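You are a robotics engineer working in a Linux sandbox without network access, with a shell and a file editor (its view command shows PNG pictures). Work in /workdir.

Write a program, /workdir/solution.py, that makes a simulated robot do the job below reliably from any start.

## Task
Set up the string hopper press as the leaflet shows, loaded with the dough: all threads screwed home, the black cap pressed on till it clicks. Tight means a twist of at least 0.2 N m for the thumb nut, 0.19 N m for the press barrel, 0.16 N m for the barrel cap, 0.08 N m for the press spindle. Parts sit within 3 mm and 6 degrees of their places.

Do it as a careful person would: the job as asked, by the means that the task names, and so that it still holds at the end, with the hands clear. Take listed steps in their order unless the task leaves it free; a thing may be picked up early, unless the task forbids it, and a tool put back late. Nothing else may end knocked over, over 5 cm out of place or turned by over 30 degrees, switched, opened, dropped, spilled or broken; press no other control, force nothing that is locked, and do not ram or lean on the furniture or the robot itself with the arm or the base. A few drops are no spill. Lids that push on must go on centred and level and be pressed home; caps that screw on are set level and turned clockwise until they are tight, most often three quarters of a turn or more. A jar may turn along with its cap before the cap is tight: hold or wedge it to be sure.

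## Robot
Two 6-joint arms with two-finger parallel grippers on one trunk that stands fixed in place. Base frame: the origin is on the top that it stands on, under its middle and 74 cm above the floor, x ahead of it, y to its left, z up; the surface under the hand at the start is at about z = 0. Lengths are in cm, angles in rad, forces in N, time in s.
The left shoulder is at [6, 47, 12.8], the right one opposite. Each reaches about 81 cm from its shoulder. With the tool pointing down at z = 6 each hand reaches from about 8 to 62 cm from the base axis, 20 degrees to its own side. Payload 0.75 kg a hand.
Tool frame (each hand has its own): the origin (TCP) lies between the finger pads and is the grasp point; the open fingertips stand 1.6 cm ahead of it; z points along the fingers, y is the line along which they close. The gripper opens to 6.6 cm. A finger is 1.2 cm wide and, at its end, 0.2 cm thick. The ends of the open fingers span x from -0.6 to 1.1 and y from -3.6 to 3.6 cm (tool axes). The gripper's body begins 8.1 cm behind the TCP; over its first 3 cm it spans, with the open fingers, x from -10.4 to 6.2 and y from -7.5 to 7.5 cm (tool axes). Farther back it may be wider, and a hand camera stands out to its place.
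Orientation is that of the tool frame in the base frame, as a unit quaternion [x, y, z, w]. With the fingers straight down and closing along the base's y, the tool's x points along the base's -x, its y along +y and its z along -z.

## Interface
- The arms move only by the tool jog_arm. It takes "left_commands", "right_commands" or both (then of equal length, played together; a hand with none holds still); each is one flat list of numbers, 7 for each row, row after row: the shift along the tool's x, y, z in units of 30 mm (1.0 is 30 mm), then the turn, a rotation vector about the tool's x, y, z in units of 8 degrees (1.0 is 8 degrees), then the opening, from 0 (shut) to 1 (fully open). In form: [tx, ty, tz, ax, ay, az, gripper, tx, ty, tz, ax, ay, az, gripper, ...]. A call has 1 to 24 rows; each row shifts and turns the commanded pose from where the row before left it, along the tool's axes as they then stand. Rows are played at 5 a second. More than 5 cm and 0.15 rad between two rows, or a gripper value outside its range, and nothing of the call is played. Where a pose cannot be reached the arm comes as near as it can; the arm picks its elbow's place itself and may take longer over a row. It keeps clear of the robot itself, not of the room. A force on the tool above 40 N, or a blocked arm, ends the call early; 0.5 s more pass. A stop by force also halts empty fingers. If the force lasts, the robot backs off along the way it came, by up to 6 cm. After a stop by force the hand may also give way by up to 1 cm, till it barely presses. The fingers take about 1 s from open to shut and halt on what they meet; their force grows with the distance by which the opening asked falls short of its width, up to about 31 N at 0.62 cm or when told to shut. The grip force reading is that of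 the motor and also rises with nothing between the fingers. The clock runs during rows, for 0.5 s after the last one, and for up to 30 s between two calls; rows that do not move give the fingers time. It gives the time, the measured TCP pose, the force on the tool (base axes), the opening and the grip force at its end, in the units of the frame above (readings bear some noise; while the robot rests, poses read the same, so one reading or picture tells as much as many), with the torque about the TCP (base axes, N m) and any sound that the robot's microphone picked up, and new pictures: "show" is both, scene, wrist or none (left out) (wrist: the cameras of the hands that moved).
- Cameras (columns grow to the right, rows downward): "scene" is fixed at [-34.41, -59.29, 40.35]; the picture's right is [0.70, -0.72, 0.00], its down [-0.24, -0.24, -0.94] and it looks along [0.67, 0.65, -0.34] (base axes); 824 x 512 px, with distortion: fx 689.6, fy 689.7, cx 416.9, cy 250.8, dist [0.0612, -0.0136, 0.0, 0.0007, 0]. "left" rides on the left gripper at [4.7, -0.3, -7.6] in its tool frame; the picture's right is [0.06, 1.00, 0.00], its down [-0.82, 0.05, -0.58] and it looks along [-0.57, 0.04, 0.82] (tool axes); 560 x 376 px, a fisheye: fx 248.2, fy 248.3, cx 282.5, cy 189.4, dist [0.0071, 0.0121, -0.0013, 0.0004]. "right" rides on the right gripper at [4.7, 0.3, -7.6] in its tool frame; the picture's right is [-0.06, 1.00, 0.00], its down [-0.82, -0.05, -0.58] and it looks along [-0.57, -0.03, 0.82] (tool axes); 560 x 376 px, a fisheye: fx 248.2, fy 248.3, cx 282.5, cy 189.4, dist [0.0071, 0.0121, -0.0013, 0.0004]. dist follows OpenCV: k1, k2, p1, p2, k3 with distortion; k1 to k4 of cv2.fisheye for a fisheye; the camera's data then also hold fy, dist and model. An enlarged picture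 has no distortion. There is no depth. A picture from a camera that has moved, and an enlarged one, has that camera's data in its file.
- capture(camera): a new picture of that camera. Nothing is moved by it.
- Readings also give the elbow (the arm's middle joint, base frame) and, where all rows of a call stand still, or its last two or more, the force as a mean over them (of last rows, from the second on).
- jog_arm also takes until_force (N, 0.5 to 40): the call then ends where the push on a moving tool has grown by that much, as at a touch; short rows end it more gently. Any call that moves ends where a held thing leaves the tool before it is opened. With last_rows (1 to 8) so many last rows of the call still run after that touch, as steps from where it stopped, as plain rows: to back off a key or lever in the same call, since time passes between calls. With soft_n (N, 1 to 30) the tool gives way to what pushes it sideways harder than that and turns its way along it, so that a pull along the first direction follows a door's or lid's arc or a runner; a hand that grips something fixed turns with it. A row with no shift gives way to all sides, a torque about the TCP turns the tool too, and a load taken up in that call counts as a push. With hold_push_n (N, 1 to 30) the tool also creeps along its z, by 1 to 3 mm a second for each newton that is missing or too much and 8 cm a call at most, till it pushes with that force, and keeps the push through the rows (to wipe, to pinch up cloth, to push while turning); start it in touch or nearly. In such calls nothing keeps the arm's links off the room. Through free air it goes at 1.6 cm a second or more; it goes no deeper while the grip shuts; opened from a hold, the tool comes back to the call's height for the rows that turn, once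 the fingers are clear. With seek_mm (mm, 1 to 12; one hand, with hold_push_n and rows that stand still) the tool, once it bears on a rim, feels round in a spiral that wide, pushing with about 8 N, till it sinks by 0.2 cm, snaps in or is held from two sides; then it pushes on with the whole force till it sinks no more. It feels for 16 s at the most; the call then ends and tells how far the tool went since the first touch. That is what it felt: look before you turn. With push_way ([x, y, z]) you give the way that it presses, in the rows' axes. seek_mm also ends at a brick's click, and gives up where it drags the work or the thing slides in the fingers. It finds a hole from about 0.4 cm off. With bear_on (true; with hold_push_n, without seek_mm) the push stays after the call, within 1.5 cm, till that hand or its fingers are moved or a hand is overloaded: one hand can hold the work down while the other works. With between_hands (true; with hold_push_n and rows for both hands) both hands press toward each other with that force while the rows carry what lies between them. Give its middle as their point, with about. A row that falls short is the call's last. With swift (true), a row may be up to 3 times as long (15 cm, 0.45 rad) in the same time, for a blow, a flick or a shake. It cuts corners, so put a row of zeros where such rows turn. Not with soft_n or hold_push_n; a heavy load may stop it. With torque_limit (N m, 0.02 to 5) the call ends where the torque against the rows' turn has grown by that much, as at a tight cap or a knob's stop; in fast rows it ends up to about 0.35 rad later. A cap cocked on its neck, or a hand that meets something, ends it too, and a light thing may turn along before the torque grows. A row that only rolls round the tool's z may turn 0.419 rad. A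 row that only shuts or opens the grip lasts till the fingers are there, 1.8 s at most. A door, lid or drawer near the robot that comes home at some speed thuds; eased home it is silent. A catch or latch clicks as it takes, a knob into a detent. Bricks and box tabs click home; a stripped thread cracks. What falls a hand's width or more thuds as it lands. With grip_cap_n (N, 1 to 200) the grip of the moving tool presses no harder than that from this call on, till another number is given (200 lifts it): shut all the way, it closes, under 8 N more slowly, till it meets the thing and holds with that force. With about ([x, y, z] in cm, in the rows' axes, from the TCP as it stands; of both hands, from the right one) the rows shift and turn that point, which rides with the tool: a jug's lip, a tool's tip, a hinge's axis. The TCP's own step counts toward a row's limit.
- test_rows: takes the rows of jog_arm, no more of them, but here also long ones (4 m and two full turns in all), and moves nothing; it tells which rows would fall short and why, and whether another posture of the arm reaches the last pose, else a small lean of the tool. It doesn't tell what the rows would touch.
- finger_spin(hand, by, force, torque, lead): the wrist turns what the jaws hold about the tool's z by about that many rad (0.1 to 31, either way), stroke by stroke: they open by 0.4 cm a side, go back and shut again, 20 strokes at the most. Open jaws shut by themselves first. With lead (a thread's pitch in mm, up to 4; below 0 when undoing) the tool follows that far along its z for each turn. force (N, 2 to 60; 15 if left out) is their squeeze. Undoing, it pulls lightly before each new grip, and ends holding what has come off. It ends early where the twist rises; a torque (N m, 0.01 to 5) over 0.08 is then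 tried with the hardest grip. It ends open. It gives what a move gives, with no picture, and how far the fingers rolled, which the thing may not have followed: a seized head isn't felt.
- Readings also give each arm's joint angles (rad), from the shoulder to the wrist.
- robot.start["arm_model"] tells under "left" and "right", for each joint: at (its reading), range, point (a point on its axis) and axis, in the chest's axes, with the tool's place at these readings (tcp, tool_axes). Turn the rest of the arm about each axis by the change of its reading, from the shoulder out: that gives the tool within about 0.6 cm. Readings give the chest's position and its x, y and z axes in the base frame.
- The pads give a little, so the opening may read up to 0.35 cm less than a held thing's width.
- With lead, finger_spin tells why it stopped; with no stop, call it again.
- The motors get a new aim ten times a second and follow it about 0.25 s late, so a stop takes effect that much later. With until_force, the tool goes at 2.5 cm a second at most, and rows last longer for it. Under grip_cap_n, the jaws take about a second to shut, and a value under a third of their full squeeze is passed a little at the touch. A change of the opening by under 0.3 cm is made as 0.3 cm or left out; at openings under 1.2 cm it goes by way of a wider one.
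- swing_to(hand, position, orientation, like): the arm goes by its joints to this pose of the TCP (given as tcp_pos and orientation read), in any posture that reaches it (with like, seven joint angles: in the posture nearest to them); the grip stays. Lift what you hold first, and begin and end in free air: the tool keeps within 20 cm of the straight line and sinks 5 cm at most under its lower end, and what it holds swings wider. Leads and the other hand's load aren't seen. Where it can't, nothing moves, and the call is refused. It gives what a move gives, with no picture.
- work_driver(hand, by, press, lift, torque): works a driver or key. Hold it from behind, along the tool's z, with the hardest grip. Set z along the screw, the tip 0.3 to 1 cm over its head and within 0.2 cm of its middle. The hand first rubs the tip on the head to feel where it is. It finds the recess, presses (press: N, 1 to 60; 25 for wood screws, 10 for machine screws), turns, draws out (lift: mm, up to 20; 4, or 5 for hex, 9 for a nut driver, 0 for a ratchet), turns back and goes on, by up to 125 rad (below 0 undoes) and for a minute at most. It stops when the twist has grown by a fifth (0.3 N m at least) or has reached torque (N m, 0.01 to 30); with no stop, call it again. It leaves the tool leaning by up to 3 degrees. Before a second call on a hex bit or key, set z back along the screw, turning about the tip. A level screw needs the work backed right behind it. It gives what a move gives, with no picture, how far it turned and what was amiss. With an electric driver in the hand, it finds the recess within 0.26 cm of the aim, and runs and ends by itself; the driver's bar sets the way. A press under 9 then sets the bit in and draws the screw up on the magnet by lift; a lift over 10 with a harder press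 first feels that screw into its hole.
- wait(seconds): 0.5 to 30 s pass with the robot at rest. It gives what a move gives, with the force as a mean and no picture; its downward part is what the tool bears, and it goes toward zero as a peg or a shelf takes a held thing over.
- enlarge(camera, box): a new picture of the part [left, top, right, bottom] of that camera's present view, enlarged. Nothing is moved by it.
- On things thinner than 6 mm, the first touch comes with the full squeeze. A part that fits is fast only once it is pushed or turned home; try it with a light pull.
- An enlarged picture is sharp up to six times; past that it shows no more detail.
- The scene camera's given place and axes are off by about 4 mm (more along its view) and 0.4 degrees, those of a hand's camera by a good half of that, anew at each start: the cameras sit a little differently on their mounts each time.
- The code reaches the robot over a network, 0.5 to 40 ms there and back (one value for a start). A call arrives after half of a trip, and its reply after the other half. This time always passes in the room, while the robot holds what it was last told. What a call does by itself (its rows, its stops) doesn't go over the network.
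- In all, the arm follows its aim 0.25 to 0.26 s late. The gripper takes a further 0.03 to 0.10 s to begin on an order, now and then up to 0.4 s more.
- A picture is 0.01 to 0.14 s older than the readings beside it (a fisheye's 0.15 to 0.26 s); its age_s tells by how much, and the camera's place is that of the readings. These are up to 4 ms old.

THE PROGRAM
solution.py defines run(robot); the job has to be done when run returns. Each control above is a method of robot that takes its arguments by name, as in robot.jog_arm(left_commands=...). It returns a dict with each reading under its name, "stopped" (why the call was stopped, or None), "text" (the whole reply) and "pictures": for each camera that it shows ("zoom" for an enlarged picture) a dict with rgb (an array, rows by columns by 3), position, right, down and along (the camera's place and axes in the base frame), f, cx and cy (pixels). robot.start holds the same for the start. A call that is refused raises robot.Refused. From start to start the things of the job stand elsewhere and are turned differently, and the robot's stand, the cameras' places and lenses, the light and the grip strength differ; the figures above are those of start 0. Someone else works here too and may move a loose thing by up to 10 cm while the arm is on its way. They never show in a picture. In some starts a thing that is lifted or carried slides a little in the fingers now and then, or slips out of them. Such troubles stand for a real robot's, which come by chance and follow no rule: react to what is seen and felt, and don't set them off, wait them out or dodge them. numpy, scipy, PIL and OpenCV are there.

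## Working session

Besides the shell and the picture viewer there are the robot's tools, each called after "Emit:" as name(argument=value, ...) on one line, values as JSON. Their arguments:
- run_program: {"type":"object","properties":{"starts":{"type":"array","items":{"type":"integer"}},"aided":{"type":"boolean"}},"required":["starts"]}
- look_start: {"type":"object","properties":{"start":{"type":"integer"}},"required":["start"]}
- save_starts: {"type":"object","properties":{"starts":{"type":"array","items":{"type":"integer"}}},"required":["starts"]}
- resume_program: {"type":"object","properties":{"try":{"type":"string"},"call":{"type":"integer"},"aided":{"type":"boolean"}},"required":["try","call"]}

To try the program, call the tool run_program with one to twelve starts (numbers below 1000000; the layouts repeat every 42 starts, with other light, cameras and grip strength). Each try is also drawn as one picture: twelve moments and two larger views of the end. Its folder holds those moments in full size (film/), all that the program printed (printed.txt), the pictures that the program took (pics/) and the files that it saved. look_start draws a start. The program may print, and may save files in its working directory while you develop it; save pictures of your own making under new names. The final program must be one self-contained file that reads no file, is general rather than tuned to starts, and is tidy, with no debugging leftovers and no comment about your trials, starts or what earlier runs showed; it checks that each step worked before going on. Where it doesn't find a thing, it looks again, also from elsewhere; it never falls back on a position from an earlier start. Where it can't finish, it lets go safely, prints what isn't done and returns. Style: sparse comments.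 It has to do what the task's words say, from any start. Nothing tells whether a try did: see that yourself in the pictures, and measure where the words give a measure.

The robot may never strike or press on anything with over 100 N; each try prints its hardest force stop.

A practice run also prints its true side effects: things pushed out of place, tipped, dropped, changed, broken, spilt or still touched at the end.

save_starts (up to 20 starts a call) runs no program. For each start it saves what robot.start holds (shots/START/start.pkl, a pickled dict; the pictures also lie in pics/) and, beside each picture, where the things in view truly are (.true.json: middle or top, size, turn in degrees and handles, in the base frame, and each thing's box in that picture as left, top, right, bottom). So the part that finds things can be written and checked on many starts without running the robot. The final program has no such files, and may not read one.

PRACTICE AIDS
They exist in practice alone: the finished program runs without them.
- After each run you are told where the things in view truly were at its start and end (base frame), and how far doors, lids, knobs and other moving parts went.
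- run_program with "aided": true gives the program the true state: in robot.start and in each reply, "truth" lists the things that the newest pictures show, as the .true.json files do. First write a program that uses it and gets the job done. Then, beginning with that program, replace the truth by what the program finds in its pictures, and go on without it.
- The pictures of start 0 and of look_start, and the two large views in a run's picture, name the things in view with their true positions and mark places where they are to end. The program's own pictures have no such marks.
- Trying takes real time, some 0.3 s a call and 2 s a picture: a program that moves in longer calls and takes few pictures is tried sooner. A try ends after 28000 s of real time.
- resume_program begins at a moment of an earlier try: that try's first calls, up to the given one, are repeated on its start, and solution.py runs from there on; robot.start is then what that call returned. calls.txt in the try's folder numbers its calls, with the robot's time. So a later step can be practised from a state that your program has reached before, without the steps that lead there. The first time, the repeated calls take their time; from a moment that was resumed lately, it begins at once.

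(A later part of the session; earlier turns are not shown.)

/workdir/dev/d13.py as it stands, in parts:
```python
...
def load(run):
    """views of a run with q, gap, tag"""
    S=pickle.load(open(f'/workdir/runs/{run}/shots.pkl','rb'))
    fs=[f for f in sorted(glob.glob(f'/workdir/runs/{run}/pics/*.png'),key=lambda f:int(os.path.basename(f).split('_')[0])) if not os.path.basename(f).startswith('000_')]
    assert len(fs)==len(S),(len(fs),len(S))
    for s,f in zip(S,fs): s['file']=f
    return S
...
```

```bash
cd /workdir && cat src/h_hands.py src/j_job.py
```

```text
# ---------------------------------------------------------------- taking, setting down and screwing

Grip = namedtuple("Grip", "height leaning_height width past force")
GRIPS = {
    **{name: Grip(0.75, 0.7, 4.0, 0.4, 20) for name in [*NESTS, "steel disc"]},
    "saucer": Grip(1.6, 1.6, 0.1, 0.4, 31), "bridge": Grip(0.24, 0.24, 5.58, 0.6, 31),
    "nut": Grip(1.2, 1.2, 2.75, 0.85, 31), "dough": Grip(3.2, 2.8, 3.4, 1.0, 2.5), "barrel": Grip(7.5, 5.0, 4.8, 0.9, 31),
    "piston": Grip(2.4, 2.2, 1.38, 0.45, 31), "cap": Grip(2.6, 2.6, 2.57, 0.6, 31),
    "spindle": Grip(5.07, 5.07, 2.76, 0.7, 31), "wheel": Grip(1.2, 1.2, 2.61, 0.4, 31),
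    "black cap": Grip(0.8, 0.8, 2.0, 0.45, 20),
}
Thread = namedtuple("Thread", "pitch length tight")
THREADS = {"nut": Thread(0.125, 0.77, 0.2), "barrel": Thread(0.2, 0.5, 0.19), "cap": Thread(0.2, 0.5, 0.16),
           "spindle": Thread(0.4, 2.0, 0.08)}
TIPS, PAD_MIDDLE, STROKE = 1.55, 0.36, 2.85
FLIP = np.diag([-1.0, 1, -1, 1])


def grasps(kind, leans):
    """Tool frames in a part's own frame, and how far each leans from its axis."""
    grip, frames, slants = GRIPS[kind], [], []
    for lean in leans:
        place = shift(z=grip.leaning_height if abs(lean) > 20 else grip.height)
        if kind == "saucer":
            place = shift(0, 4.44) @ place @ spin(-15 * DEG, X)
        pad = shift(-0.07 if kind in THREADS and not lean else -PAD_MIDDLE, 0, grip.past - TIPS)
        for roll in (0, np.pi) if kind == "bridge" else np.arange(24) * np.pi / 12:
            for half in (0, np.pi) if kind == "saucer" else (0,):
                frames.append(spin(roll) @ place @ spin(lean * DEG, Y) @ FLIP @ spin(half) @ pad)
                slants.append(abs(lean))
    return np.array(frames), np.array(slants)


def likenesses(kind):
    """The turns that leave a part looking the same."""
    folds = FOLDS[kind] if kind in FOLDS and kind != "spindle" else 24
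    return np.array([spin(2 * np.pi * k / folds) for k in range(folds)])


def approach_gap(kind, leaving=False):
    return min(GRIPS[kind].width + (0.55 if leaving and kind == "piston" else 1.3), WIDEST)


class Hands:
    def __init__(self, room, eyes):
        self.room, self.eyes = room, eyes

    def costs(self, arm, poses, lift):
        """Joints and strain for tool poses that also have to be reached from `lift` cm above."""
        q, reached = arm.solve(poses)
        above = poses.copy()
        above[..., 2, 3] += lift
        high, also = arm.solve(above)
        good = reached & also & (abs(high - q).max(-1) < 0.8)
        return q, np.where(good, np.maximum(strain(q), strain(high)), np.inf)

    def room_for(self, arm, pose, kind, solids, links=True, leaving=False):
        """How clear the open hand stays on its way in to a pose."""
        q, reached = arm.solve([pose @ shift(z=-back) for back in (0, 1.2, 3.5)])
        return self.room.clearance(arm, q, hand_balls(approach_gap(kind, leaving)), solids, 1.0, links).min() if reached.all() else -1

    def plan(self, thing, goals, arms, leans, lift, liking=None):
        """The best arm and grasp for taking a thing from where it lies to one of the goals."""
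        frames, slants = grasps(thing.kind, leans)
        goals = (np.asarray(goals)[:, None] @ likenesses(thing.kind)).reshape(-1, 4, 4)
        options = []
        for arm in arms:
            taking = self.costs(arm, thing.pose @ frames, 3.0)[1] + slants / 15
            taking = taking + (liking(arm, thing.pose @ frames) if liking else 0)
            for k in np.flatnonzero(np.isfinite(taking)):
                setting = self.costs(arm, goals @ frames[k], lift)[1]
                if np.isfinite(setting).any():
                    options.append((taking[k] + setting.min(), arm, frames[k], setting))
        there = self.room.solids([thing])
        best = None
        for cost, arm, grasp, setting in sorted(options, key=lambda option: option[0]):
            if best and cost > best[0]:
                break
            space = min(self.room_for(arm, thing.pose @ grasp, thing.kind, there),
                        self.room_for(arm, thing.pose @ grasp, thing.kind, thing.solid(), False) + 0.3)
            if space < 0.05:
                continue
            for k in np.argsort(setting)[:12]:
                if np.isfinite(setting[k]) and self.room_for(arm, goals[k] @ grasp, thing.kind, there, True, True) > -0.1:
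                    cost += setting[k] - setting.min() + 4 * max(0.6 - space, 0)
                    if not best or cost < best[0]:
                        best = cost, arm, grasp, goals[k]
                    break
        return best

    def close(self, arm, thing):
        grip, held = GRIPS[thing.kind], inverse(arm.tool()) @ thing.pose
        arm.grip(0, grip.force, 2)
        if not -0.45 - 0.6 * (thing.kind == "dough") < arm.gap - grip.width < 0.45:
            raise Trouble(f"the fingers missed the {thing.name}")
        if thing.kind != "saucer":
            held[1, 3] -= carry(held, (0, 0, grip.height))[1]
        arm.load, thing.in_hand, thing.pose, thing.seat = thing, held, None, None

    def take(self, arm, thing, grasp):
        """Measures the thing from just above it, closes the fingers on it and lifts it."""
        arm.grip(max(approach_gap(thing.kind), 4.5))
        for _ in range(3):
            before = thing.pose
            self.room.travel(arm, arm.solve(thing.pose @ grasp @ shift(z=-3.5))[0])
            arm.rest()
            self.eyes.loose_thing(arm, thing)
            if norm(difference(thing.pose @ grasp, before @ grasp)[:3]) < 1.2:
                break
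        goal = thing.pose @ grasp
        arm.opening = approach_gap(thing.kind) / WIDEST
        arm.line(goal @ shift(z=-1.6))
        arm.settle(goal @ shift(z=-1.6), (0, 0, 1), 0.2, 0.5, 0.03, 4, goal[:3, 2])
        arm.line(goal @ shift(z=-0.1), 0.5)
        arm.settle(goal, (0, 0, 1), 0.06 if thing.kind in THREADS else 0.12, 0.1, 0.02, 10, goal[:3, 2])
        arm.rest()
        self.close(arm, thing)
        note("grip", arm, goal)
        arm.line(moved(arm.tool(), 3.0 * Z), 1.0)
        arm.rest()
        self.eyes.held_thing(arm)

    def placing(self, arm, goal, lift, wound=False):
        """Of all the turns of the load that look the same at the goal, the one the arm manages best."""
        thing, solids = arm.load, self.room.solids()
        poses = goal @ likenesses(thing.kind) @ inverse(thing.in_hand)
        q, cost = self.costs(arm, poses, lift)
        cost = cost + (abs(q[:, 5] + 2.5) if wound else norm((q - arm.q) * LEVERS, axis=1) / 100)
        space = np.array([self.room_for(arm, pose, thing.kind, solids, True, True) if np.isfinite(c) else -1
                          for pose, c in zip(poses, cost)])
        if space.max() < -0.25:
            raise Trouble(f"the {thing.name} cannot be set down as it is held")
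        return likenesses(thing.kind)[np.argmin(np.where(space < -0.25, np.inf, cost - 4 * np.minimum(space, 0.6)))]

    def lower(self, arm, goal, heights, across=0.05):
        """Brings the load down over its goal, lining it up at each of the heights."""
        back, foot = inverse(arm.load.in_hand), arm.load.in_hand[:3, 3]
        for height in heights:
            arm.line(moved(goal, height * Z) @ back, 0.6)
            arm.settle(moved(goal, height * Z) @ back, foot, across, 0.15, 0.012)

    def height_over(self, arm, goal):
        return (arm.tool() @ arm.load.in_hand)[2, 3] - goal[2, 3]

    def sink(self, arm, goal, slack=0.15):
        """Presses the load lightly into its place, stirring it where it sticks."""
        back = inverse(arm.load.in_hand)
        for press, stir in ((0.05, 0), (0.3, 0), (0.3, 0.2), (0.4, 0.4)):
            depth = max(self.height_over(arm, goal) - 0.3, 0) if stir else 0
            path = [moved(goal, stir * heading(a) * (a < 7) + (depth - press) * Z) @ back
                    for a in np.arange(10 if stir else 1) * 0.8]
            arm.follow(arm.solve(path)[0], 0.25)
            note("sink", arm, goal @ back, press)
            if self.height_over(arm, goal) < slack:
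                break
        arm.rest()
        return self.height_over(arm, goal) < slack

    def release(self, arm):
        thing = arm.load
        thing.pose, arm.load = arm.tool() @ thing.in_hand, None
        arm.grip(approach_gap(thing.kind, True), rows=2)

    def let_go(self, arm):
        self.release(arm)
        arm.line(arm.tool() @ shift(z=-3.5), 0.8)

    def set_down(self, arm, goal):
        goal = goal @ self.placing(arm, goal, 3.0)
        self.room.travel(arm, arm.solve(moved(goal, 2.5 * Z) @ inverse(arm.load.in_hand))[0])
        arm.rest()
        self.eyes.held_thing(arm)
        self.lower(arm, goal, [0.8], 0.3)
        arm.line(moved(goal, -0.25 * Z) @ inverse(arm.load.in_hand), 0.25)
        note("down", arm, goal @ inverse(arm.load.in_hand))
        arm.rest()
        thing = arm.load
        self.let_go(arm)
        thing.pose = frame(goal[:3, :3], np.r_[thing.pose[:2, 3], goal[2, 3]])

    def centre_on(self, arm, thing, axis):
        """Rolls the open hand back, sees the part from two sides on the way, and grips it on the roll axis."""
        grip, views = GRIPS[thing.kind], []
        pose = frame(axis, carry(thing.pose, (0, 0, grip.height))) @ shift(z=-grip.height)
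        for roll in (np.pi - STROKE, -STROKE):
            arm.roll(roll - arm.q[5])
            views.append(self.eyes.close_up(arm, thing.shape, pose))
        others = self.eyes.cover(views[0], [thing])
        turns = np.arange(8) * np.pi / 16 if thing.kind == "spindle" else [0]
        fit = match(views, thing.shape, [pose @ spin(a) for a in turns], 0.2, (0.004, 0.004, 0.1), others)
        note("regrip", arm, fit, pose, views[-1], thing.shape, others)
        if fit.score < 0.2:
            raise Trouble(f"the {thing.name} is not seen between the fingers")
        thing.pose, tool = fit.pose, arm.tool()
        goal = frame(swing(tool[:3, 2], -axis[:, 2]) @ tool[:3, :3], carry(fit.pose, (0, 0, grip.height)))
        goal = goal @ shift(-0.07, 0, grip.past - TIPS)
        if norm(difference(goal, tool)[:3]) > 0.8:
            arm.line(goal, 0.5)
        arm.settle(goal, (0, 0, 1), 0.06, 0.15, 0.015)
        note("centred", arm, goal)
        arm.rest()
        self.close(arm, thing)

    def stroke(self, arm, sink):
        """Turns the load clockwise as far as the wrist goes, bearing down on it; tells whether it got stiff."""
        for part in (0.5, 1.0):
            arm.follow(arm.solve([moved(arm.tool(), -sink / 2 * Z)])[0], 0.3)
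            stiff = arm.roll(part * (STROKE - arm.q[5]), 0.3, torque_limit=0.1)
            note("stroke", arm, stiff)
            if stiff:
                return True
        return False

    def tighten(self, arm, tight):
        """Turns on in small steps; tells whether the twist passed `tight` with a margin."""
        twists = []
        while len(twists) < 12 and arm.q[5] < 3.0:
            arm.roll(0.025)
            twists.append(arm.twist)
            note("tighten", arm, len(twists))
            if np.mean(twists[-2:]) > 1.6 * tight + 0.12 and len(twists) > 1:
                break
        arm.roll(-max(twists[-1], 0) / 10)
        return np.mean(sorted(twists)[-3:]) > tight + 0.03

    def screw(self, arm, thing, goal):
        """Screws a part that sits on its thread down until it is tight."""
        thread = THREADS[thing.kind]
        for _ in range(int(thread.length / thread.pitch * 1.3) + 6):
            if not arm.load:
                self.centre_on(arm, thing, goal[:3, :3])
            tight = self.stroke(arm, thread.pitch) and arm.q[5] < 2.6 and self.tighten(arm, thread.tight)
            note("height", arm, self.height_over(arm, goal))
            arm.rest()
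            self.release(arm)
            arm.sync()
            if tight:
                return arm.line(arm.tool() @ shift(z=-3.5), 0.8)
        raise Trouble(f"the {thing.name} does not get tight")


# ---------------------------------------------------------------- the job

UPRIGHT, ANY_LEAN = (0,), (0, 15, -15, 30, -30, 45, -45, 55, -55)
# a part's home (on the base, or on the spindle), what it goes onto, and the height and radius of that mouth
Step = namedtuple("Step", "name home mate entry radius")
STEPS = [
    *[Step(name, home, None, 0.3, 2.4) for name, home in NESTS.items()],
    Step("saucer", AXIS @ shift(z=PLATE), None, 0.3, 4.0),
    Step("bridge", AXIS @ shift(z=POST_TOP), None, 2.0, 7.5),
    Step("first nut", POSTS[0] @ shift(z=7.48), None, 1.52, 0.8),
    Step("second nut", POSTS[1] @ shift(z=7.48), None, 1.52, 0.8),
    Step("steel disc", AXIS @ shift(z=7.91), "bridge", 0.5, 2.3),
    Step("dough", AXIS @ shift(z=8.19), "steel disc", 0.8, 2.0),
    Step("barrel", AXIS @ shift(z=7.48), "bridge", 0.93, 2.5),
    Step("piston", AXIS @ shift(z=12.99), "barrel", 3.03, 2.3),
    Step("cap", AXIS @ shift(z=14.92), "barrel", 1.1, 2.4),
    Step("spindle", AXIS @ shift(z=15.8), "cap", 2.44, 1.0),
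    Step("wheel", shift(z=5.77), "spindle", 1.56, 1.2),
    Step("black cap", shift(z=7.33), "spindle", 0.95, 1.0),
]
OVERHEAD = {"barrel": 5.5, "wheel": 2.5}


class Job:
    def __init__(self, robot):
        self.arms = []
        self.arms += [Arm(robot, hand, self.arms) for hand in ("left", "right")]
        self.room = Room(self.arms)
        self.eyes = Eyes(self.room)
        self.hands = Hands(self.room, self.eyes)

    def park(self, arm):
        self.room.travel(arm, arm.solve(frame(downward(np.pi), (40, arm.side * 40, 27)))[0])

    def study_base(self, arm, count=6):
        """Looks at the base from several sides to learn the arm's faults."""
        room, eyes = self.room, self.eyes
        for k in range(count):
            want = downward(2.4 * k, (0, 25, 40)[k % 3] * DEG, 1.7 * k)
            distance = (18, 11, 14, 22)[k % 4]
            q = vantage(room, arm, carry(room.base, (0, 0, 3)), (4.7 - 0.15 * distance, 0, distance), (0, 15, 30, 45),
                        lambda M: 6 * norm(M[:, :3, :3] - want, axis=(1, 2)), 4.0)
            if q is None:
                continue
            room.travel(arm, q)
            arm.rest()
            view = arm.picture()
            rough = max(2.5 / (1 + k) ** 1.5, 0.6)
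            fit = match([view], BASE, [room.base], rough, 0.04 * rough, eyes.cover(view, ["base"]))
            fit = refine([view], BASE, fit.pose, belief(fit.pose, 3, 0.15), 2, eyes.cover(view, ["base"]))
            note("study", arm, fit, room.base)
            if fit.score > 0.45:
                eyes.sightings.add(view, fit)
                room.set_base(eyes.sightings.solve())

    def bring_base(self):
        room = self.room
        for _ in range(8):
            _, pulls, _ = plan_pulls(room, [thing for thing in room.things.values() if thing.seat is None])
            if not pulls:
                break
            arm = pull_post(room, self.eyes, *pulls[0])
            arm.grip(WIDEST)
            room.travel(arm, vantage(room, arm, carry(room.base, (0, 0, 3)), (2.5, 0, 14)))
            arm.rest()
            self.eyes.station(arm, 1.5)
            self.park(arm)

    def free_spots(self, thing):
        """Upright poses on the boards and the table with room round them."""
        room = self.room
        points = np.mgrid[8:52:2.0, -42:48:2.0, 0:1].reshape(3, -1).T
        reach = thing.shape.high[0]
        edges = Shape(*BOARDS).placed(room.anchor).distance(points + 0.45 * Z, 9.0)
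        inside = np.array([Block(b.low + (reach + 0.8, reach + 0.8, -1), b.high - (reach + 0.8, reach + 0.8, 0))
                           .distance(carry(inverse(room.anchor), points)) < 0 for b in BOARDS]).any(0)
        points[inside, 2] = 0.9
        others = Shape(*room.trunk.pieces, *Shape(*FURNITURE.pieces[2:]).placed(room.anchor).pieces, *room.loose([thing]))
        space = others.distance(points + 0.5 * Z, 9.0) - reach
        good = (inside | (edges > reach + 0.8)) & (space > 1.5)
        return np.array([frame(p=point) for point in points[good]]), np.minimum(space[good], 4.0)

    def relay(self, thing, goal, leans, lift):
        """Stands a thing up where an arm can take it on to its goal."""
        hands = self.hands
        spots, space = self.free_spots(thing)
        frames = grasps(thing.kind, leans)[0]
        onward = np.full(len(spots), 20.0)
        for arm in self.arms:
            ending = hands.costs(arm, goal @ frames, lift)[1].min()
            onward = np.minimum(onward, hands.costs(arm, spots[:, None] @ frames[::3], 3.0)[1].min(1) + ending)
        order = np.argsort(onward - 0.5 * space + norm(spots[:, :3, 3] - thing.middle(), axis=1) / 20)
        for some in (order[:4], order[4:40:4], order[40::12]):
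            plan = hands.plan(thing, spots[some], self.arms, ANY_LEAN, 3.0)
            if plan:
                _, arm, grasp, spot = plan
                hands.take(arm, thing, grasp)
                hands.set_down(arm, spot)
                return self.park(arm)
        raise Trouble(f"no arm can take the {thing.name}")

    def home(self, step):
        return self.room.things["spindle"].seat @ step.home if step.mate == "spindle" else step.home

    def fetch(self, thing, step):
        lift = OVERHEAD.get(step.name, step.entry) + 2.0
        for _ in range(4):
            goal = self.room.base @ self.home(step)
            for leans in (UPRIGHT, ANY_LEAN):
                plan = self.hands.plan(thing, [goal], self.arms, leans, lift)
                if plan:
                    self.hands.take(plan[1], thing, plan[2])
                    return plan[1]
            self.relay(thing, goal, ANY_LEAN, lift)
        raise Trouble(f"the {thing.name} could not be brought to the press")

    def line_up(self, arm, step):
        """Holds the load just over the mouth of its seat; returns its pose at home."""
        room, eyes, hands, thing = self.room, self.eyes, self.hands, arm.load
        top, seat = OVERHEAD.get(step.name, step.entry), self.home(step)
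        seat = seat @ hands.placing(arm, room.base @ seat, top + 2.0, thing.kind in THREADS and in_line(thing))
        mouth = seat @ shift(z=step.entry)
        points = carry(room.base @ mouth, np.c_[circle(step.radius), np.zeros(24)])
        room.travel(arm, eyes.outlook(arm, room.base @ seat @ shift(z=top + 2.0) @ inverse(thing.in_hand), points))
        arm.rest()
        eyes.station(arm)
        goal = eyes.mate(arm, room.things.get(step.mate), mouth, max(step.radius + 1.5, 4.0)) @ seat
        eyes.held_thing(arm)
        room.travel(arm, arm.solve(moved(goal, (top + 1.5) * Z) @ inverse(thing.in_hand))[0], 1.5)
        hands.lower(arm, goal, np.linspace(top, step.entry, 2 + int((top - step.entry) / 1.6))[:-1][:4 * (top > step.entry)] + 0.25, 0.1)
        hands.lower(arm, goal, [step.entry + 0.25])
        return goal

    def insert(self, arm, step):
        hands, thing = self.hands, arm.load
        goal = self.line_up(arm, step)
        thread = THREADS.get(thing.kind)
        end = moved(goal, thread.length * Z) if thread else goal
        if step.entry - (end[2, 3] - goal[2, 3]) > 1.0:
            hands.lower(arm, goal, [step.entry - 0.6], 0.1)
        note("sunk", arm, hands.sink(arm, end))
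        return goal

    def reach_over(self, thing, goal):
        """Puts an open hand straight over a part that sits on its thread."""
        frames = grasps(thing.kind, UPRIGHT)[0]
        options = []
        for arm in self.arms:
            q, cost = self.hands.costs(arm, righted(thing.pose) @ frames, 3.0)
            options += [(c + abs(joints[5] - np.pi + STROKE), arm, pose) for joints, c, pose in zip(q, cost, righted(thing.pose) @ frames)]
        cost, arm, pose = min(options, key=lambda option: option[0])
        if not np.isfinite(cost):
            raise Trouble(f"no arm can turn the {thing.name}")
        arm.grip(approach_gap(thing.kind))
        self.room.travel(arm, arm.solve(pose @ shift(z=-2.5))[0])
        return arm


def in_line(thing):
    return angle_between(thing.in_hand[:3, 2], -Z) < 4 * DEG
```

```bash
cd /workdir && cat dev/aid.py dev/mech.py dev/m_mech.py dev/drypatch.py dev/fake.py dev/dry.py dev/lib.py dev/mont.py build.py
```

```text
# ---- development aids (never part of the final file)
import pickle, time, sys, traceback
KINDS={"steel saucer":"saucer","press bridge":"bridge","steel disc":"steel disc","star disc":"star disc","ribbon disc":"ribbon disc","noodle disc":"noodle disc",
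 "dough roll":"dough","press piston":"piston","hand wheel":"wheel","thumb nut":"nut","press barrel":"barrel","barrel cap":"cap","press spindle":"spindle","wheel cap":"black cap"}
def truth_room(room,T):
    room.unseen=[]
    for t in T:
        R=turn(Z*t['yaw']*DEG)
        if t['name']=='press base': room.base=frame(R,[*t['centre'][:2],0]);continue
        if t['name'] not in KINDS: continue
        n=k=KINDS[t['name']]
        if any(o.kind==k and norm(o.middle()-t['centre'])<1 for o in room.things.values()): continue
        if k=='nut': n='second nut' if 'first nut' in room.things else 'first nut'
        if t['tilt']>45: R=R@turn(X*t['tilt']*DEG)
        room.things[n]=Thing(n,k,frame(R,t['centre']-R@SHAPES[k].middle));room.things[n].truth=t
        if k=='bridge': room.anchor=shift(*np.round((np.array(t['centre'][:2])-(46,37.5))/5)*5)
SHOTS=[]
def snap(arm,tag,points=None,**kw):
    v=arm.picture(points,**kw)
    SHOTS.append(dict(tag=tag,hand=arm.hand,q=arm.q.copy(),gap=arm.gap,aim=arm.aim.copy(),zoom=points is not None))
    pickle.dump(SHOTS,open('shots.pkl','wb'))
    return v
LOG=open('log.txt','w',buffering=1);np.set_printoptions(precision=2,suppress=True,linewidth=250)
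NOW=dict(t=0,n=0,truth=[],pic=0)
def log(*a): print('%5.0f #%d'%(NOW['t'],NOW['n']),*a,file=LOG)
_call=Arm.call
def _logged(self,name,**k):
    r=_call(self,name,**k);NOW['n']+=1;NOW['t']=r.get('time_s',NOW['t'])
    if r.get('truth'): NOW['truth']=r['truth']
    t=r['text']
    if r['stopped'] or 'as far as' in t or 'sound' in t or 'heard' in t: log('  !!',name,r['stopped'],[l for l in t.split('\n') if not l.startswith(('left_','right_','chest','time_s'))and 'joints allow' not in l])
    return r
Arm.call=_logged
def dstr(A,B,axes=None):
    d=difference(A,B);R=np.eye(3) if axes is None else axes[:3,:3];return '%s %s'%(d[:3]@R,(d[3:]@R/DEG).round(1))
def note(what,arm,*a):
    if isinstance(a[0],Fit):
        log(what,arm.hand[0],'score %.2f n %d'%(a[0].score,a[0].count),'moved',dstr(a[0].pose,a[1],arm.tool() if what.startswith('held') else None))
        if len(a)>2:
            im=a[2].rgb.copy();im[a[2].free==0]//=2
            for P,c in((a[1],(255,0,255)),(a[0].pose,(0,255,0))):
                for u in outline(a[2],a[3],P,7.,*a[4:])[1]: cv2.circle(im,tuple(int(x*16) for x in u),14,c,-1,cv2.LINE_AA,4)
            cv2.putText(im,'%d %s %.2f'%(NOW['n'],what,a[0].score),(4,22),0,.8,(255,255,255),2);cv2.imwrite('fit_%04d.jpg'%NOW['n'],im[...,::-1])
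    elif not isinstance(a[0],(dict,np.ndarray)): log(what,*a,'xyz',arm.tool()[:3,3],'q5 %.3f lead %.3f T %.2f gap %.2f sq %.0f'%(arm.q[5],arm.aim[5]-arm.q[5],arm.twist,arm.gap,arm.squeeze),arm.force.round())
    elif isinstance(a[0],dict): log(what,arm.hand[0],[l for l in a[0]['text'].split('\n') if not l.startswith(('left_','right_','chest','time_s'))],'z %.2f gap %.2f'%(arm.tool()[2,3],arm.gap))
    else: log(what,arm.hand[0],'off',dstr(arm.tool(),a[0]),'gap %.2f sq %.1f F'%(arm.gap,arm.squeeze),arm.force,*a[1:])
_settle=Arm.settle
def _ls(self,goal,point=(0,0,0),*a,**k):
    n=NOW['n'];m=dstr(self.tool()@frame(p=point),goal@frame(p=point));r=_settle(self,goal,point,*a,**k)
    print(NOW['n'],self.hand[0],r,NOW['n']-n,m,'->',dstr(self.tool()@frame(p=point),goal@frame(p=point)),a[:3],file=SL);return r
SL=open('settle.txt','w',buffering=1);Arm.settle=_ls
_send=Arm.send;SENT=open('sent.txt','w',buffering=1)
def _lsend(self,aims,**o):
    q0=self.q;r=_send(self,aims,**o);print(NOW['n'],int(self.side),len(aims),int(bool(self.load)),*np.r_[q0,self.aim,self.q].round(5),file=SENT);return r
Arm.send=_lsend
class Proxy:
    def __init__(s,r,start=None): s.r=r;s.Refused=r.Refused;s.start=start or r.start
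    def __getattr__(s,n): return getattr(s.r,n)
def seen_truth(job,cams=('scene',)):
    T=[]
    for c in cams: T+=job.arms[0].call('capture',camera=c)['truth']
    return T
def tr(job,name):
    T=[t for t in NOW['truth'] if KINDS.get(t['name'],'base')==name]
    for t in T[:2]: log('   truth',name,t['centre'],'local',carry(inverse(job.room.base),t['centre']),'yaw',t['yaw'],'tilt',t['tilt'],t['foot_top_z'])
def aided_pose(job,t):
    room=job.room;c=np.array(t.truth['centre'],float);G=[];arm=job.arms[int(c[1]<room.anchor[1,3]+5)]
    for a in np.arange(24)*np.pi/12:
        R=turn(heading(a)*t.truth['tilt']*DEG)@turn(Z*t.truth['yaw']*DEG);G.append(frame(R,c-R@t.shape.middle))
    t.pose=G[0]
    if t.truth['tilt']<4: return
    room.travel(arm,vantage(room,arm,c,(3.0,0,6+t.shape.radius),margin=3));arm.rest()
    v=job.eyes.close_up(arm,t.shape,t.pose,2)
    f=match([v],t.shape,G,(1,1,.5),.12,job.eyes.cover(v,[t]),np.eye(3));note(t.name,arm,f,t.pose,v,t.shape);t.pose=f.pose;job.park(arm)
def aided_find(job,t):
    for a in job.arms: job.park(a)
    for attempt in range(3):
        T=[u for u in seen_truth(job,('scene','left','right')) if KINDS.get(u['name'])==t.kind]
        others=[o.middle() for o in job.room.things.values() if o is not t and o.kind==t.kind and o.pose is not None]
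        T=[u for u in T if all(norm(o-u['centre'])>2 for o in others)]
        if T: t.truth=T[0];log('refound',T[0]);aided_pose(job,t);break
        for a in job.arms: job.room.travel(a,vantage(job.room,a,np.array([(12,a.side*22,0),(35,a.side*20,0),(20,0,0)][attempt]),(0,0,22)))
    for a in job.arms: job.park(a)
def start(robot):
    job=Job(robot);room=job.room;T=list(robot.start['truth'])+seen_truth(job,('left','right'))
    truth_room(room,T)
    for arm in job.arms: arm.sync();log('fingers',arm.sight_fingers())
    for arm in job.arms: job.park(arm)
    for arm in job.arms: job.study_base(arm);job.park(arm);log('faults',(arm.faults*1e3).round())
    return job
def save(job,tag):
    S=dict(n=NOW['n'],base=job.room.base,anchor=job.room.anchor,things={n:(t.kind,t.pose,t.seat,t.in_hand,getattr(t,'truth',None)) for n,t in job.room.things.items()},
      arms=[dict(bracket=a.bracket,faults=a.faults,aim=a.aim,drift=a.drift,synced=a.synced,opening=a.opening,load=a.load and a.load.name,q=a.q,gap=a.gap) for a in job.arms],extra=EXTRA)
    pickle.dump(S,open('state_%s.pkl'%tag.replace(' ','_'),'wb'));log('SAVED',tag)
EXTRA={}
def restore(robot,run,tag):
    S=pickle.load(open(f'/workdir/runs/{run}/state_{tag}.pkl','rb'));st=pickle.load(open('/workdir/shots/%s/start.pkl'%run.split('start')[1].split('_')[0],'rb'))
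    job=Job(Proxy(robot,st));room=job.room;room.base,room.anchor=S['base'],S['anchor'];NOW['n']=S['n'];EXTRA.update(S.get('extra',{}))
    for n,(k,p,s,h,u) in S['things'].items(): t=room.things[n]=Thing(n,k,p);t.seat,t.in_hand,t.truth=s,h,u
    for a,d in zip(job.arms,S['arms']): a.__dict__.update(d);a.load=room.things.get(d['load'])
    for a in job.arms:
        if 'mount' in a.__dict__:
            a.bracket=shift(-.18)@a.__dict__.pop('mount');a.faults=np.r_[a.faults,np.zeros(6)]
            if a.load: a.load.in_hand=shift(-.18)@a.load.in_hand
        if type(robot).__name__=='Fake': robot.k[a.hand].q=a.q;robot.put(a.hand,a.bare(a.aim)[0]);robot.state[a.hand+'_finger_gap']=a.gap
        else: a.read(robot.start)
    return job
def guard(f):
    def run(robot):
        try: f(robot)
        except Trouble as e: log('TROUBLE',e);print('trouble',e)
        except Exception: log(traceback.format_exc());print('crash')
    return run
def check(job,arm,t,goal):
    room=job.room;t.pose=frame(goal[:3,:3],np.r_[goal[:2,3],t.pose[2,3]]);t.seat=inverse(room.base)@t.pose;arm.rest()
    job.eyes.station(arm,skip=[t]);v=job.eyes.close_up(arm,t.shape,t.pose);o=job.eyes.cover(v,[t])
    f=match([v],t.shape,[t.pose@spin(a) for a in (np.arange(8)*np.pi/16 if t.kind=='spindle' else [0])],.2,(.03,.03,.12),o);note('check '+t.name,arm,f,t.pose,v,t.shape,o);tr(job,t.kind)
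    t.pose=f.pose;t.seat=inverse(room.base)@t.pose;log('   seat',t.seat[:3,3])
def do(job,step):
    t=job.room.things[step.name];hands=job.hands;log('=====',t.name)
    T=[u for u in seen_truth(job) if KINDS.get(u['name'])==t.kind and t.kind!='nut']
    if T and t.pose is not None and t.seat is None: t.truth=T[0];aided_pose(job,t)
    elif t.truth['tilt']>3 and t.pose is not None: aided_pose(job,t)
    for k in range(4):
        try:
            arm=next((a for a in job.arms if a.load),None) or job.fetch(t,step);save(job,'held_'+t.name);goal=job.insert(arm,step);break
        except Trouble as e:
            log('TROUBLE',e)
            for a in job.arms:
                if a.load and abs(a.gap-GRIPS[t.kind].width)<.6: raise
                if a.load: a.load=None;a.grip(6.6)
                elif a.tool()[2,3]<8: a.grip(6.6);a.line(moved(a.tool(),3*Z))
            aided_find(job,t)
    EXTRA['goal']=goal;save(job,'in_'+t.name)
    if t.kind in THREADS:
        if not in_line(t):
            hands.let_go(arm);check(job,arm,t,goal);job.park(arm);arm=job.reach_over(t,goal);arm.rest();t.seat=inverse(job.room.base)@t.pose;seat=inverse(job.room.base)@goal;job.eyes.station(arm);goal=job.room.base@seat
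        hands.screw(arm,t,goal)
    else: hands.let_go(arm)
    check(job,arm,t,goal);job.park(arm);save(job,t.name)
@guard
def run(robot):
    job=start(robot);room=job.room
    job.bring_base();log('base',room.base[:2,3]);save(job,'base')
    for step in STEPS:
        if step.name in ('bridge','steel disc','dough','barrel','piston','cap','spindle','wheel','black cap'): do(job,step)
import types
_m=match
def match(views,shape,guesses,*a,**k):
    f=_m(views,shape,guesses,*a,**k);return Fit(guesses[0],.9,200,np.eye(6)*100)
def refine(views,shape,pose,*a,**k): return Fit(pose,.9,200,np.eye(6)*100)
Arm.sight_fingers=lambda s:True
Sightings.add=lambda s,v,f,anew=False:setattr(s,'last',f.pose)
Sightings.solve=lambda s:s.last
_g=Arm.grip
def _grip(s,gap,force=None,rows=1):
    if gap==0:
        p=s.tool()[:3,3];t=min([t for t in ROOM[0].things.values() if t.pose is not None],key=lambda t:norm(t.middle()-p));gap=GRIPS[t.kind].width if force!=200 else 1.6
    return _g(s,gap,force,rows)
Arm.grip=_grip
ROOM=[None];_ri=Room.__init__
def _init(s,a): _ri(s,a);ROOM[0]=s
Room.__init__=_init
Fake.finger_spin=lambda s,**k:s.reply()
_c=Fake.capture
Fake.capture=lambda s,camera:{**_c(s,camera),'truth':s.start['truth']}
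Fake.test_rows=lambda s,**k:s.reply()
Hands.stroke=lambda s,arm,sink:(arm.roll(1-arm.q[5]),arm.line(moved(arm.tool(),-THREADS[arm.load.kind].length*Z)),True)[2]
Hands.tighten=lambda s,arm,t:True
from lib import *
class Fake:
    """kinematic stand-in: follows rows exactly, pictures are those of the start"""
    class Refused(Exception): pass
    def __init__(s,n):
        s.start=pickle.load(open(f'/workdir/shots/{n}/start.pkl','rb'));s.start['truth']=truth(n)
        s.state=dict(s.start);s.t=0;s.calls=0;s.pictures=0
        s.k={h:Arm(s,h,[]) for h in('left','right')};s.cmd={h:a.tool() for h,a in s.k.items()}
    def put(s,h,M):
        a=s.k[h];q,ok=a.solve(M);lo,hi=a.play(q);q=a.q=np.clip(a.q,q-hi,q-lo);s.cmd[h]=M
        s.state[h+'_joint angles']=np.insert(q*a.signs,2,0);s.state[h+'_tcp_pos']=a.bare(q)[0][:3,3]
    def reply(s,**k): s.calls+=1;return {**s.state,'stopped':None,'text':'','time_s':s.t,**k}
    def jog_arm(s,left_commands=None,right_commands=None,**o):
        for h,c in(('left',left_commands),('right',right_commands)):
            if c is None: continue
            M=s.cmd[h]
            for r in np.reshape(c,(-1,7)): M=M@frame(turn(r[3:6]*8*DEG),r[:3]*3);s.t+=.2;s.put(h,M)
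            s.state[h+'_finger_gap']=r[6]*6.6
        s.t+=.5;return s.reply()
    def swing_to(s,hand,position,orientation,like=None):
        s.put(hand,frame(Rotation.from_quat(orientation).as_matrix(),position));s.t+=.8;return s.reply()
    def capture(s,camera): s.pictures+=1;return s.reply(pictures={camera:s.start['pictures'][camera]})
    def enlarge(s,camera,box): s.pictures+=1;return s.reply(pictures={'zoom':s.start['pictures'][camera]})
def rig(n):
    r=Fake(n);arms=[];arms+=[Arm(r,h,arms) for h in('left','right')];return r,arms,Room(arms)
import sys;sys.path.insert(0,'/workdir/dev')
from fake import *
os.makedirs('/tmp/w',exist_ok=True);os.chdir('/tmp/w')
for f in sorted(glob.glob('/workdir/src/*.py')): exec(compile(open(f).read(),f,'exec'))
for f in sys.argv[2:]: exec(compile(open('/workdir/'+f).read(),f,'exec'))
for n in map(int,sys.argv[1].split(',')):
    r=Fake(n);t=time.time();run(r);print('start',n,'sim',round(r.t),'calls',r.calls,'pics',r.pictures,'cpu',round(time.time()-t,1));SHOTS.clear()
import sys,glob,json,pickle,os,time
for _f in sorted(glob.glob('/workdir/src/*.py')): exec(compile(open(_f).read(),_f,'exec'),globals())
from PIL import Image
np.set_printoptions(precision=3,suppress=True,linewidth=200)
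from data import pics,truth,montage
def loadpic(path):
    path=path.replace('.png','').replace('.json','')
    d=json.load(open(path+'.json')); d['rgb']=np.array(Image.open(path+'.png').convert('RGB')); return d
def draw(view,items,scale=1,gain=1.0,mask=True):
    im=np.clip(view.rgb*gain,0,255).astype(np.uint8).copy()
    if mask: im[view.free==0]=im[view.free==0]//2+np.array([0,0,60],np.uint8)
    if scale!=1: im=cv2.resize(im,None,fx=scale,fy=scale,interpolation=cv2.INTER_CUBIC)
    cols=[(0,255,0),(0,255,255),(255,0,255),(255,0,0),(60,120,255)]
    for k,it in enumerate(items):
        _,px,nr,co,_=outline(view,it[0],it[1],4.0/scale*1.5,it[2] if len(it)>2 else None)
        for u in (px+.5)*scale-.5: cv2.circle(im,tuple(int(round(x*16)) for x in u),12,cols[k%5],-1,cv2.LINE_AA,4)
    return im
def label(im,t):
    cv2.putText(im,t,(4,18),cv2.FONT_HERSHEY_SIMPLEX,.6,(0,0,0),3); cv2.putText(im,t,(4,18),cv2.FONT_HERSHEY_SIMPLEX,.6,(255,255,255),1); return im
def readpose(r,h): return frame(Rotation.from_quat(r[h+'_orientation']).as_matrix(),r[h+'_tcp_pos'])
def darkmask(v):
    d=(cv2.GaussianBlur(v.rgb,(0,0),1.5).astype(int)); m=((d.max(2)<75)&(d[...,0]-d[...,2]<14)).astype(np.uint8)
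    m=cv2.morphologyEx(m,cv2.MORPH_OPEN,np.ones((5,5),np.uint8))
    n,l,st,_=cv2.connectedComponentsWithStats(m)
    m=np.isin(l,[i for i in range(1,n) if st[i,4]>1500]).astype(np.uint8)
    v.free=1-cv2.dilate(m,np.ones((7,7),np.uint8))
def truepose(t):
    return frame(turn(Z*t['yaw']*DEG),[t['centre'][0],t['centre'][1],t['foot_top_z'][0]])
import sys,glob;sys.path.insert(0,'/workdir/dev')
from data import montage
# usage: mont.py cols width file...   (run:NN = fit picture at call NN, run:pNN = program picture)
fs=[]
for a in sys.argv[3:]:
    if ':' in a:
        r,ns=a.split(':')
        for n in ns.split(','):
            if n[0]=='p': fs.append(sorted(glob.glob(f'/workdir/runs/{r}/pics/*.png'),key=lambda f:int(f.split('/')[-1].split('_')[0]))[int(n[1:])])
            else: fs.append(f'/workdir/runs/{r}/fit_{int(n):04d}.jpg')
    else: fs.append(a)
montage(fs,'/tmp/m.png',int(sys.argv[1]),int(sys.argv[2]))
import glob,sys
def text(skip=()):
    return ''.join(open(f).read() for f in sorted(glob.glob('/workdir/src/*.py')) if not any(s in f for s in skip))
if __name__=='__main__':
    t=text()
    for extra in sys.argv[1:]: t+='\n\n'+open(extra).read()
    open('/workdir/solution.py','w').write(t); compile(t,'solution.py','exec'); print(len(t.splitlines()),'lines')
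```

```bash
cd /workdir && sed -n 66,86p src/e_arm.py; cat dev/d13.py dev/cls13.py dev/data.py; python - <<'E'
import json
T=json.load(open('/workdir/shots/3/pics/000_scene.true.json'))
print(T if isinstance(T,dict) else T[:3])
E
ls runs | tr '\n' ' '; df -h /workdir | tail -1
```

```text
        elbow = self.shoulder + UPPER_ARM * (swivel @ about_y(q[..., 1] + CROOK))[..., 2]
        R = swivel @ about_y(q[..., 1] + q[..., 2])
        wrist = elbow + FOREARM * R[..., 2]
        R = R @ about_z(q[..., 3]) @ about_y(q[..., 4]) @ about_z(q[..., 5])
        M = np.zeros(q.shape[:-1] + (4, 4))
        M[..., :3, :3], M[..., :3, 3], M[..., 3, 3] = R, wrist + HAND * R[..., 2], 1
        return M, elbow, wrist

    def true_joints(self, q, faults=None):
        return q + fault_terms(np.asarray(q, float)) @ (self.faults if faults is None else faults)

    def tool(self, q=None):
        return self.bare(self.true_joints(self.q if q is None else q))[0]

    def jacobian(self, q):
        M = self.bare(q + 1e-5 * np.eye(7, 6, -1))[0]
        w = (M[1:, :3, :3] @ M[0, :3, :3].T)[:, [2, 0, 1], [1, 2, 0]]
        return np.c_[M[1:, :3, 3] - M[0, :3, 3], w].T * 1e5

    def solve(self, M):
        """Joints for true tool poses, and whether they lie within the arm's range."""
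from fake import *
exec(open('/workdir/dev/aid.py').read())
def load(run):
    """views of a run with q, gap, tag"""
    S=pickle.load(open(f'/workdir/runs/{run}/shots.pkl','rb'))
    fs=[f for f in sorted(glob.glob(f'/workdir/runs/{run}/pics/*.png'),key=lambda f:int(os.path.basename(f).split('_')[0])) if not os.path.basename(f).startswith('000_')]
    assert len(fs)==len(S),(len(fs),len(S))
    for s,f in zip(S,fs): s['file']=f
    return S
def view(s):
    v=View(loadpic(s['file']));v.q,v.gap=s['q'],s['gap'];return v
def setup(run):
    n=int(run.split('start')[1]);r,arms,room=rig(n);truth_room(room,r.start['truth']);return dict(left=arms[0],right=arms[1]),room,load(run)
def calibrated(run,nviews=None,quiet=True):
    """arms with mount and faults fitted (base pose from truth)"""
    A,room,S=setup(run);arms=list(A.values());cache=f'/tmp/cal_{run}.pkl'
    if os.path.exists(cache) and nviews is None:
        for h,(m,f) in pickle.load(open(cache,'rb')).items(): A[h].bracket,A[h].faults=m,f
        return A,room,S
    for h,a in A.items():
        fs=iter([s for s in S if s['tag']=='finger' and s['hand']==h][:3]);m0=a.mount
        a.picture=lambda *x,**k:view(next(fs));a.grip=lambda *x,**k:None
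        ok=a.sight_fingers();del a.picture,a.grip
        if not quiet: print(run,h,ok,difference(inverse(m0)@a.mount,np.eye(4))*[1,1,1,1e3,1e3,1e3])
    si=Sightings(arms);cnt=dict(left=0,right=0)
    for r in pickle.load(open('/tmp/pnp13.pkl','rb'))[run]:
        cnt[r['hand']]+=1
        if nviews and cnt[r['hand']]>nviews: continue
        a=A[r['hand']];v=a.masked(view(S[r['i']]),r['q'],6.6);P=v.pose@r['rel']
        si.add(v,refine([v],BASE,P,belief(P,3,.15),2))
    B=si.solve();B=si.solve()
    if not quiet: print('  base error',difference(B,room.base)*[1,1,1,57,57,57],*[(a.faults*1e3).round() for a in arms])
    if nviews is None: pickle.dump({h:(a.bracket,a.faults) for h,a in A.items()},open(cache,'wb'))
    return A,room,S
RUNS=['013_start%d'%n for n in (2,3,7,8,17)]
import sys;sys.path.insert(0,'/workdir/dev')
from d13 import *
out=[]
for run in [RUNS[int(i)] for i in sys.argv[1]]:
    A,room,S=calibrated(run);T=pickle.load(open(f'/workdir/runs/{run}/truth.pkl','rb'));room.things={};truth_room(room,T)
    known=Shape(*room.trunk.pieces,*Shape(*FURNITURE.pieces[5:]).placed(room.anchor).pieces,*BASE.placed(room.base).pieces)
    for i,s in enumerate(S):
        n={'thumb nut':'first nut','thumb nut 2':'second nut'}.get(s['tag'],KINDS.get(s['tag']))
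        if s['zoom'] and n in room.things:
            t=room.things[n];a=A[s['hand']];z=a.masked(view(s),s['q'],s['gap']);w=a.masked(view(S[i-1]),s['q'],s['gap'])
            P=[p for p in patches(room,w,known) if norm(p.pixels-w.project(t.middle()),axis=1).min()<12]
            if not P: print(run,t.name,'no patch',w.pose[2,3].round());continue
            p=max(P,key=lambda p:len(p.pixels));t0=time.time();res=[]
            for kind,(hue,least,rests) in LOOKS.items():
                if p.colours[hue]<least: continue
                F=proposals(room,p,z,kind,rests)[:3]
                for f in F: res.append((kind,f.score,f.count,*overlap(p,SHAPES[kind],f.pose),tilt(f.pose)/DEG,norm(carry(f.pose,SHAPES[kind].middle)-t.middle())))
            out.append((run,i,t.kind,t.truth['tilt'],res,p.colours,time.time()-t0))
pickle.dump(out,open('/tmp/cls%s.pkl'%sys.argv[1],'wb'))
import pickle,glob,os,sys,json,numpy as np
from geo import *
from PIL import Image,ImageDraw
def pics(run):
    L=pickle.load(open(f'{run}/log.pkl','rb'))
    fs=sorted(glob.glob(f'{run}/pics/*.png'))
    fs=[f for f in fs if not os.path.basename(f).startswith('000_')]
    es=[e for e in L if e['reply'].get('pictures')]
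    assert len(fs)==len(es),(len(fs),len(es))
    return [(e.get('tag'),e['args'].get('camera'),f,e) for e,f in zip(es,fs)]
def truth(s):
    d={}
    for c in ['scene','left','right']:
        for t in json.load(open(f'/workdir/shots/{s}/pics/000_{c}.true.json'))['things']:
            d[(t['name'],tuple(t['centre']))]=t
    return list(d.values())
def montage(ims,path,cols=6,w=280):
    ims=[Image.open(i) if isinstance(i,str) else Image.fromarray(i) if isinstance(i,np.ndarray) else i for i in ims]
    ims=[i.convert('RGB').resize((w,int(i.height*w/i.width)),Image.LANCZOS) for i in ims]
    h=max(i.height for i in ims);M=Image.new('RGB',(cols*w,h*((len(ims)+cols-1)//cols)))
    for k,i in enumerate(ims): M.paste(i,(k%cols*w,k//cols*h))
    M.save(path)
{'time_s': 0.0, 'things': [{'name': 'press base', 'centre': [37.7, -4.0, 4.5], 'size': [21.0, 18.8, 9.0], 'yaw': 10.0, 'tilt': 0, 'foot_top_z': [0.0, 9.0], 'box': [328, 130, 471, 276]}, {'name': 'steel saucer', 'centre': [29.2, 32.6, 1.9], 'size': [9.2, 9.2, 2.0], 'yaw': -171.0, 'tilt': 0, 'foot_top_z': [0.9, 2.9], 'box': [174, 268, 229, 313]}, {'name': 'press bridge', 'centre': [46.0, 27.5, 2.6], 'size': [17.6, 5.6, 1.4], 'yaw': -90.0, 'tilt': 0, 'foot_top_z': [1.9, 3.3], 'box': [162, 170, 268, 223]}, {'name': 'steel disc', 'centre': [20.9, -20.0, 1.5], 'size': [4.0, 4.0, 1.1], 'yaw': 126.0, 'tilt': 0, 'foot_top_z': [0.9, 2.0], 'box': [498, 258, 522, 282]}, {'name': 'star disc', 'centre': [5.2, 28.6, 0.6], 'size': [4.0, 4.0, 1.1], 'yaw': 129.0, 'tilt': 0, 'foot_top_z': [0.0, 1.1], 'box': [242, 416, 267, 442]}, {'name': 'ribbon disc', 'centre': [6.5, 15.7, 0.6], 'size': [4.0, 4.0, 1.1], 'yaw': 126.0, 'tilt': 0, 'foot_top_z': [0.0, 1.1], 'box': [316, 390, 341, 415]}, {'name': 'noodle disc', 'centre': [14.1, 17.2, 0.6], 'size':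 [4.0, 4.0, 1.1], 'yaw': 107.0, 'tilt': 0, 'foot_top_z': [0.0, 1.1], 'box': [298, 347, 323, 371]}, {'name': 'dough roll', 'centre': [38.8, -36.7, 3.3], 'size': [3.4, 3.4, 4.8], 'yaw': -3.0, 'tilt': 0, 'foot_top_z': [0.9, 5.7], 'box': [565, 139, 588, 163]}, {'name': 'press piston', 'centre': [22.3, -45.8, 2.1], 'size': [4.0, 4.0, 2.8], 'yaw': -145.0, 'tilt': 26, 'foot_top_z': [-0.4, 4.6], 'box': [636, 217, 660, 241]}, {'name': 'hand wheel', 'centre': [35.6, -22.3, 1.7], 'size': [8.2, 8.2, 1.6], 'yaw': 67.0, 'tilt': 0, 'foot_top_z': [0.9, 2.5], 'box': [477, 167, 523, 211]}, {'name': 'thumb nut', 'centre': [35.9, 23.4, 1.8], 'size': [2.8, 2.8, 1.8], 'yaw': -55.0, 'tilt': 0, 'foot_top_z': [0.9, 2.7], 'box': [240, 237, 258, 254]}, {'name': 'thumb nut', 'centre': [37.3, 14.2, 1.8], 'size': [2.8, 2.8, 1.8], 'yaw': 173.0, 'tilt': 0, 'foot_top_z': [0.9, 2.7], 'box': [290, 217, 307, 232]}, {'name': 'press barrel', 'centre': [45.3, -22.7, 5.2], 'size': [5.7, 5.7, 8.5], 'yaw': 90.0, 'tilt': 0, 'foot_top_z': [0.9, 9.4], 'box': [473, 108, 509, 154]}, {'name': 'barrel cap', 'centre': [45.3, -31.5, 2.6], 'size': [5.7, 5.7, 3.3], 'yaw': 90.0, 'tilt': 0, 'foot_top_z': [0.9, 4.2], 'box': [519, 110, 549, 144]}, {'name': 'press spindle', 'centre': [26.8, -36.8, 2.2], 'size': [2.8, 2.8, 8.3], 'yaw': 8.0, 'tilt': 80, 'foot_top_z': [-0.3, 4.8], 'box': [569, 206, 619, 223]}, {'name': 'wheel cap', 'centre': [37.5, -42.9, 1.7], 'size': [2.0, 2.0, 1.6], 'yaw': -105.0, 'tilt': 0, 'foot_top_z': [0.9, 2.5], 'box': [602, 147, 611, 159]}]}
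001_start0 003_start0 005_start1 005_start14 005_start19 005_start4 005_start7 005_start8 006_start3 007_start3 008_start16 008_start17 008_start5 008_start8 009_start0 009_start19 009_start8 010_start0 010_start5 010_start8 011_start8 012_start12 012_start17 012_start2 012_start3 012_start7 012_start8 013_start17 013_start2 013_start3 013_start7 013_start8 014_start13 014_start2 014_start3 015_start3 016_start13 016_start2 016_start3 017_start2 018_start2 019_start2 020_start2 021_start13 021_start2 021_start3 022_start13 022_start3 022_start8 /dev/vda        252G  2.8G   79G   4% /
```

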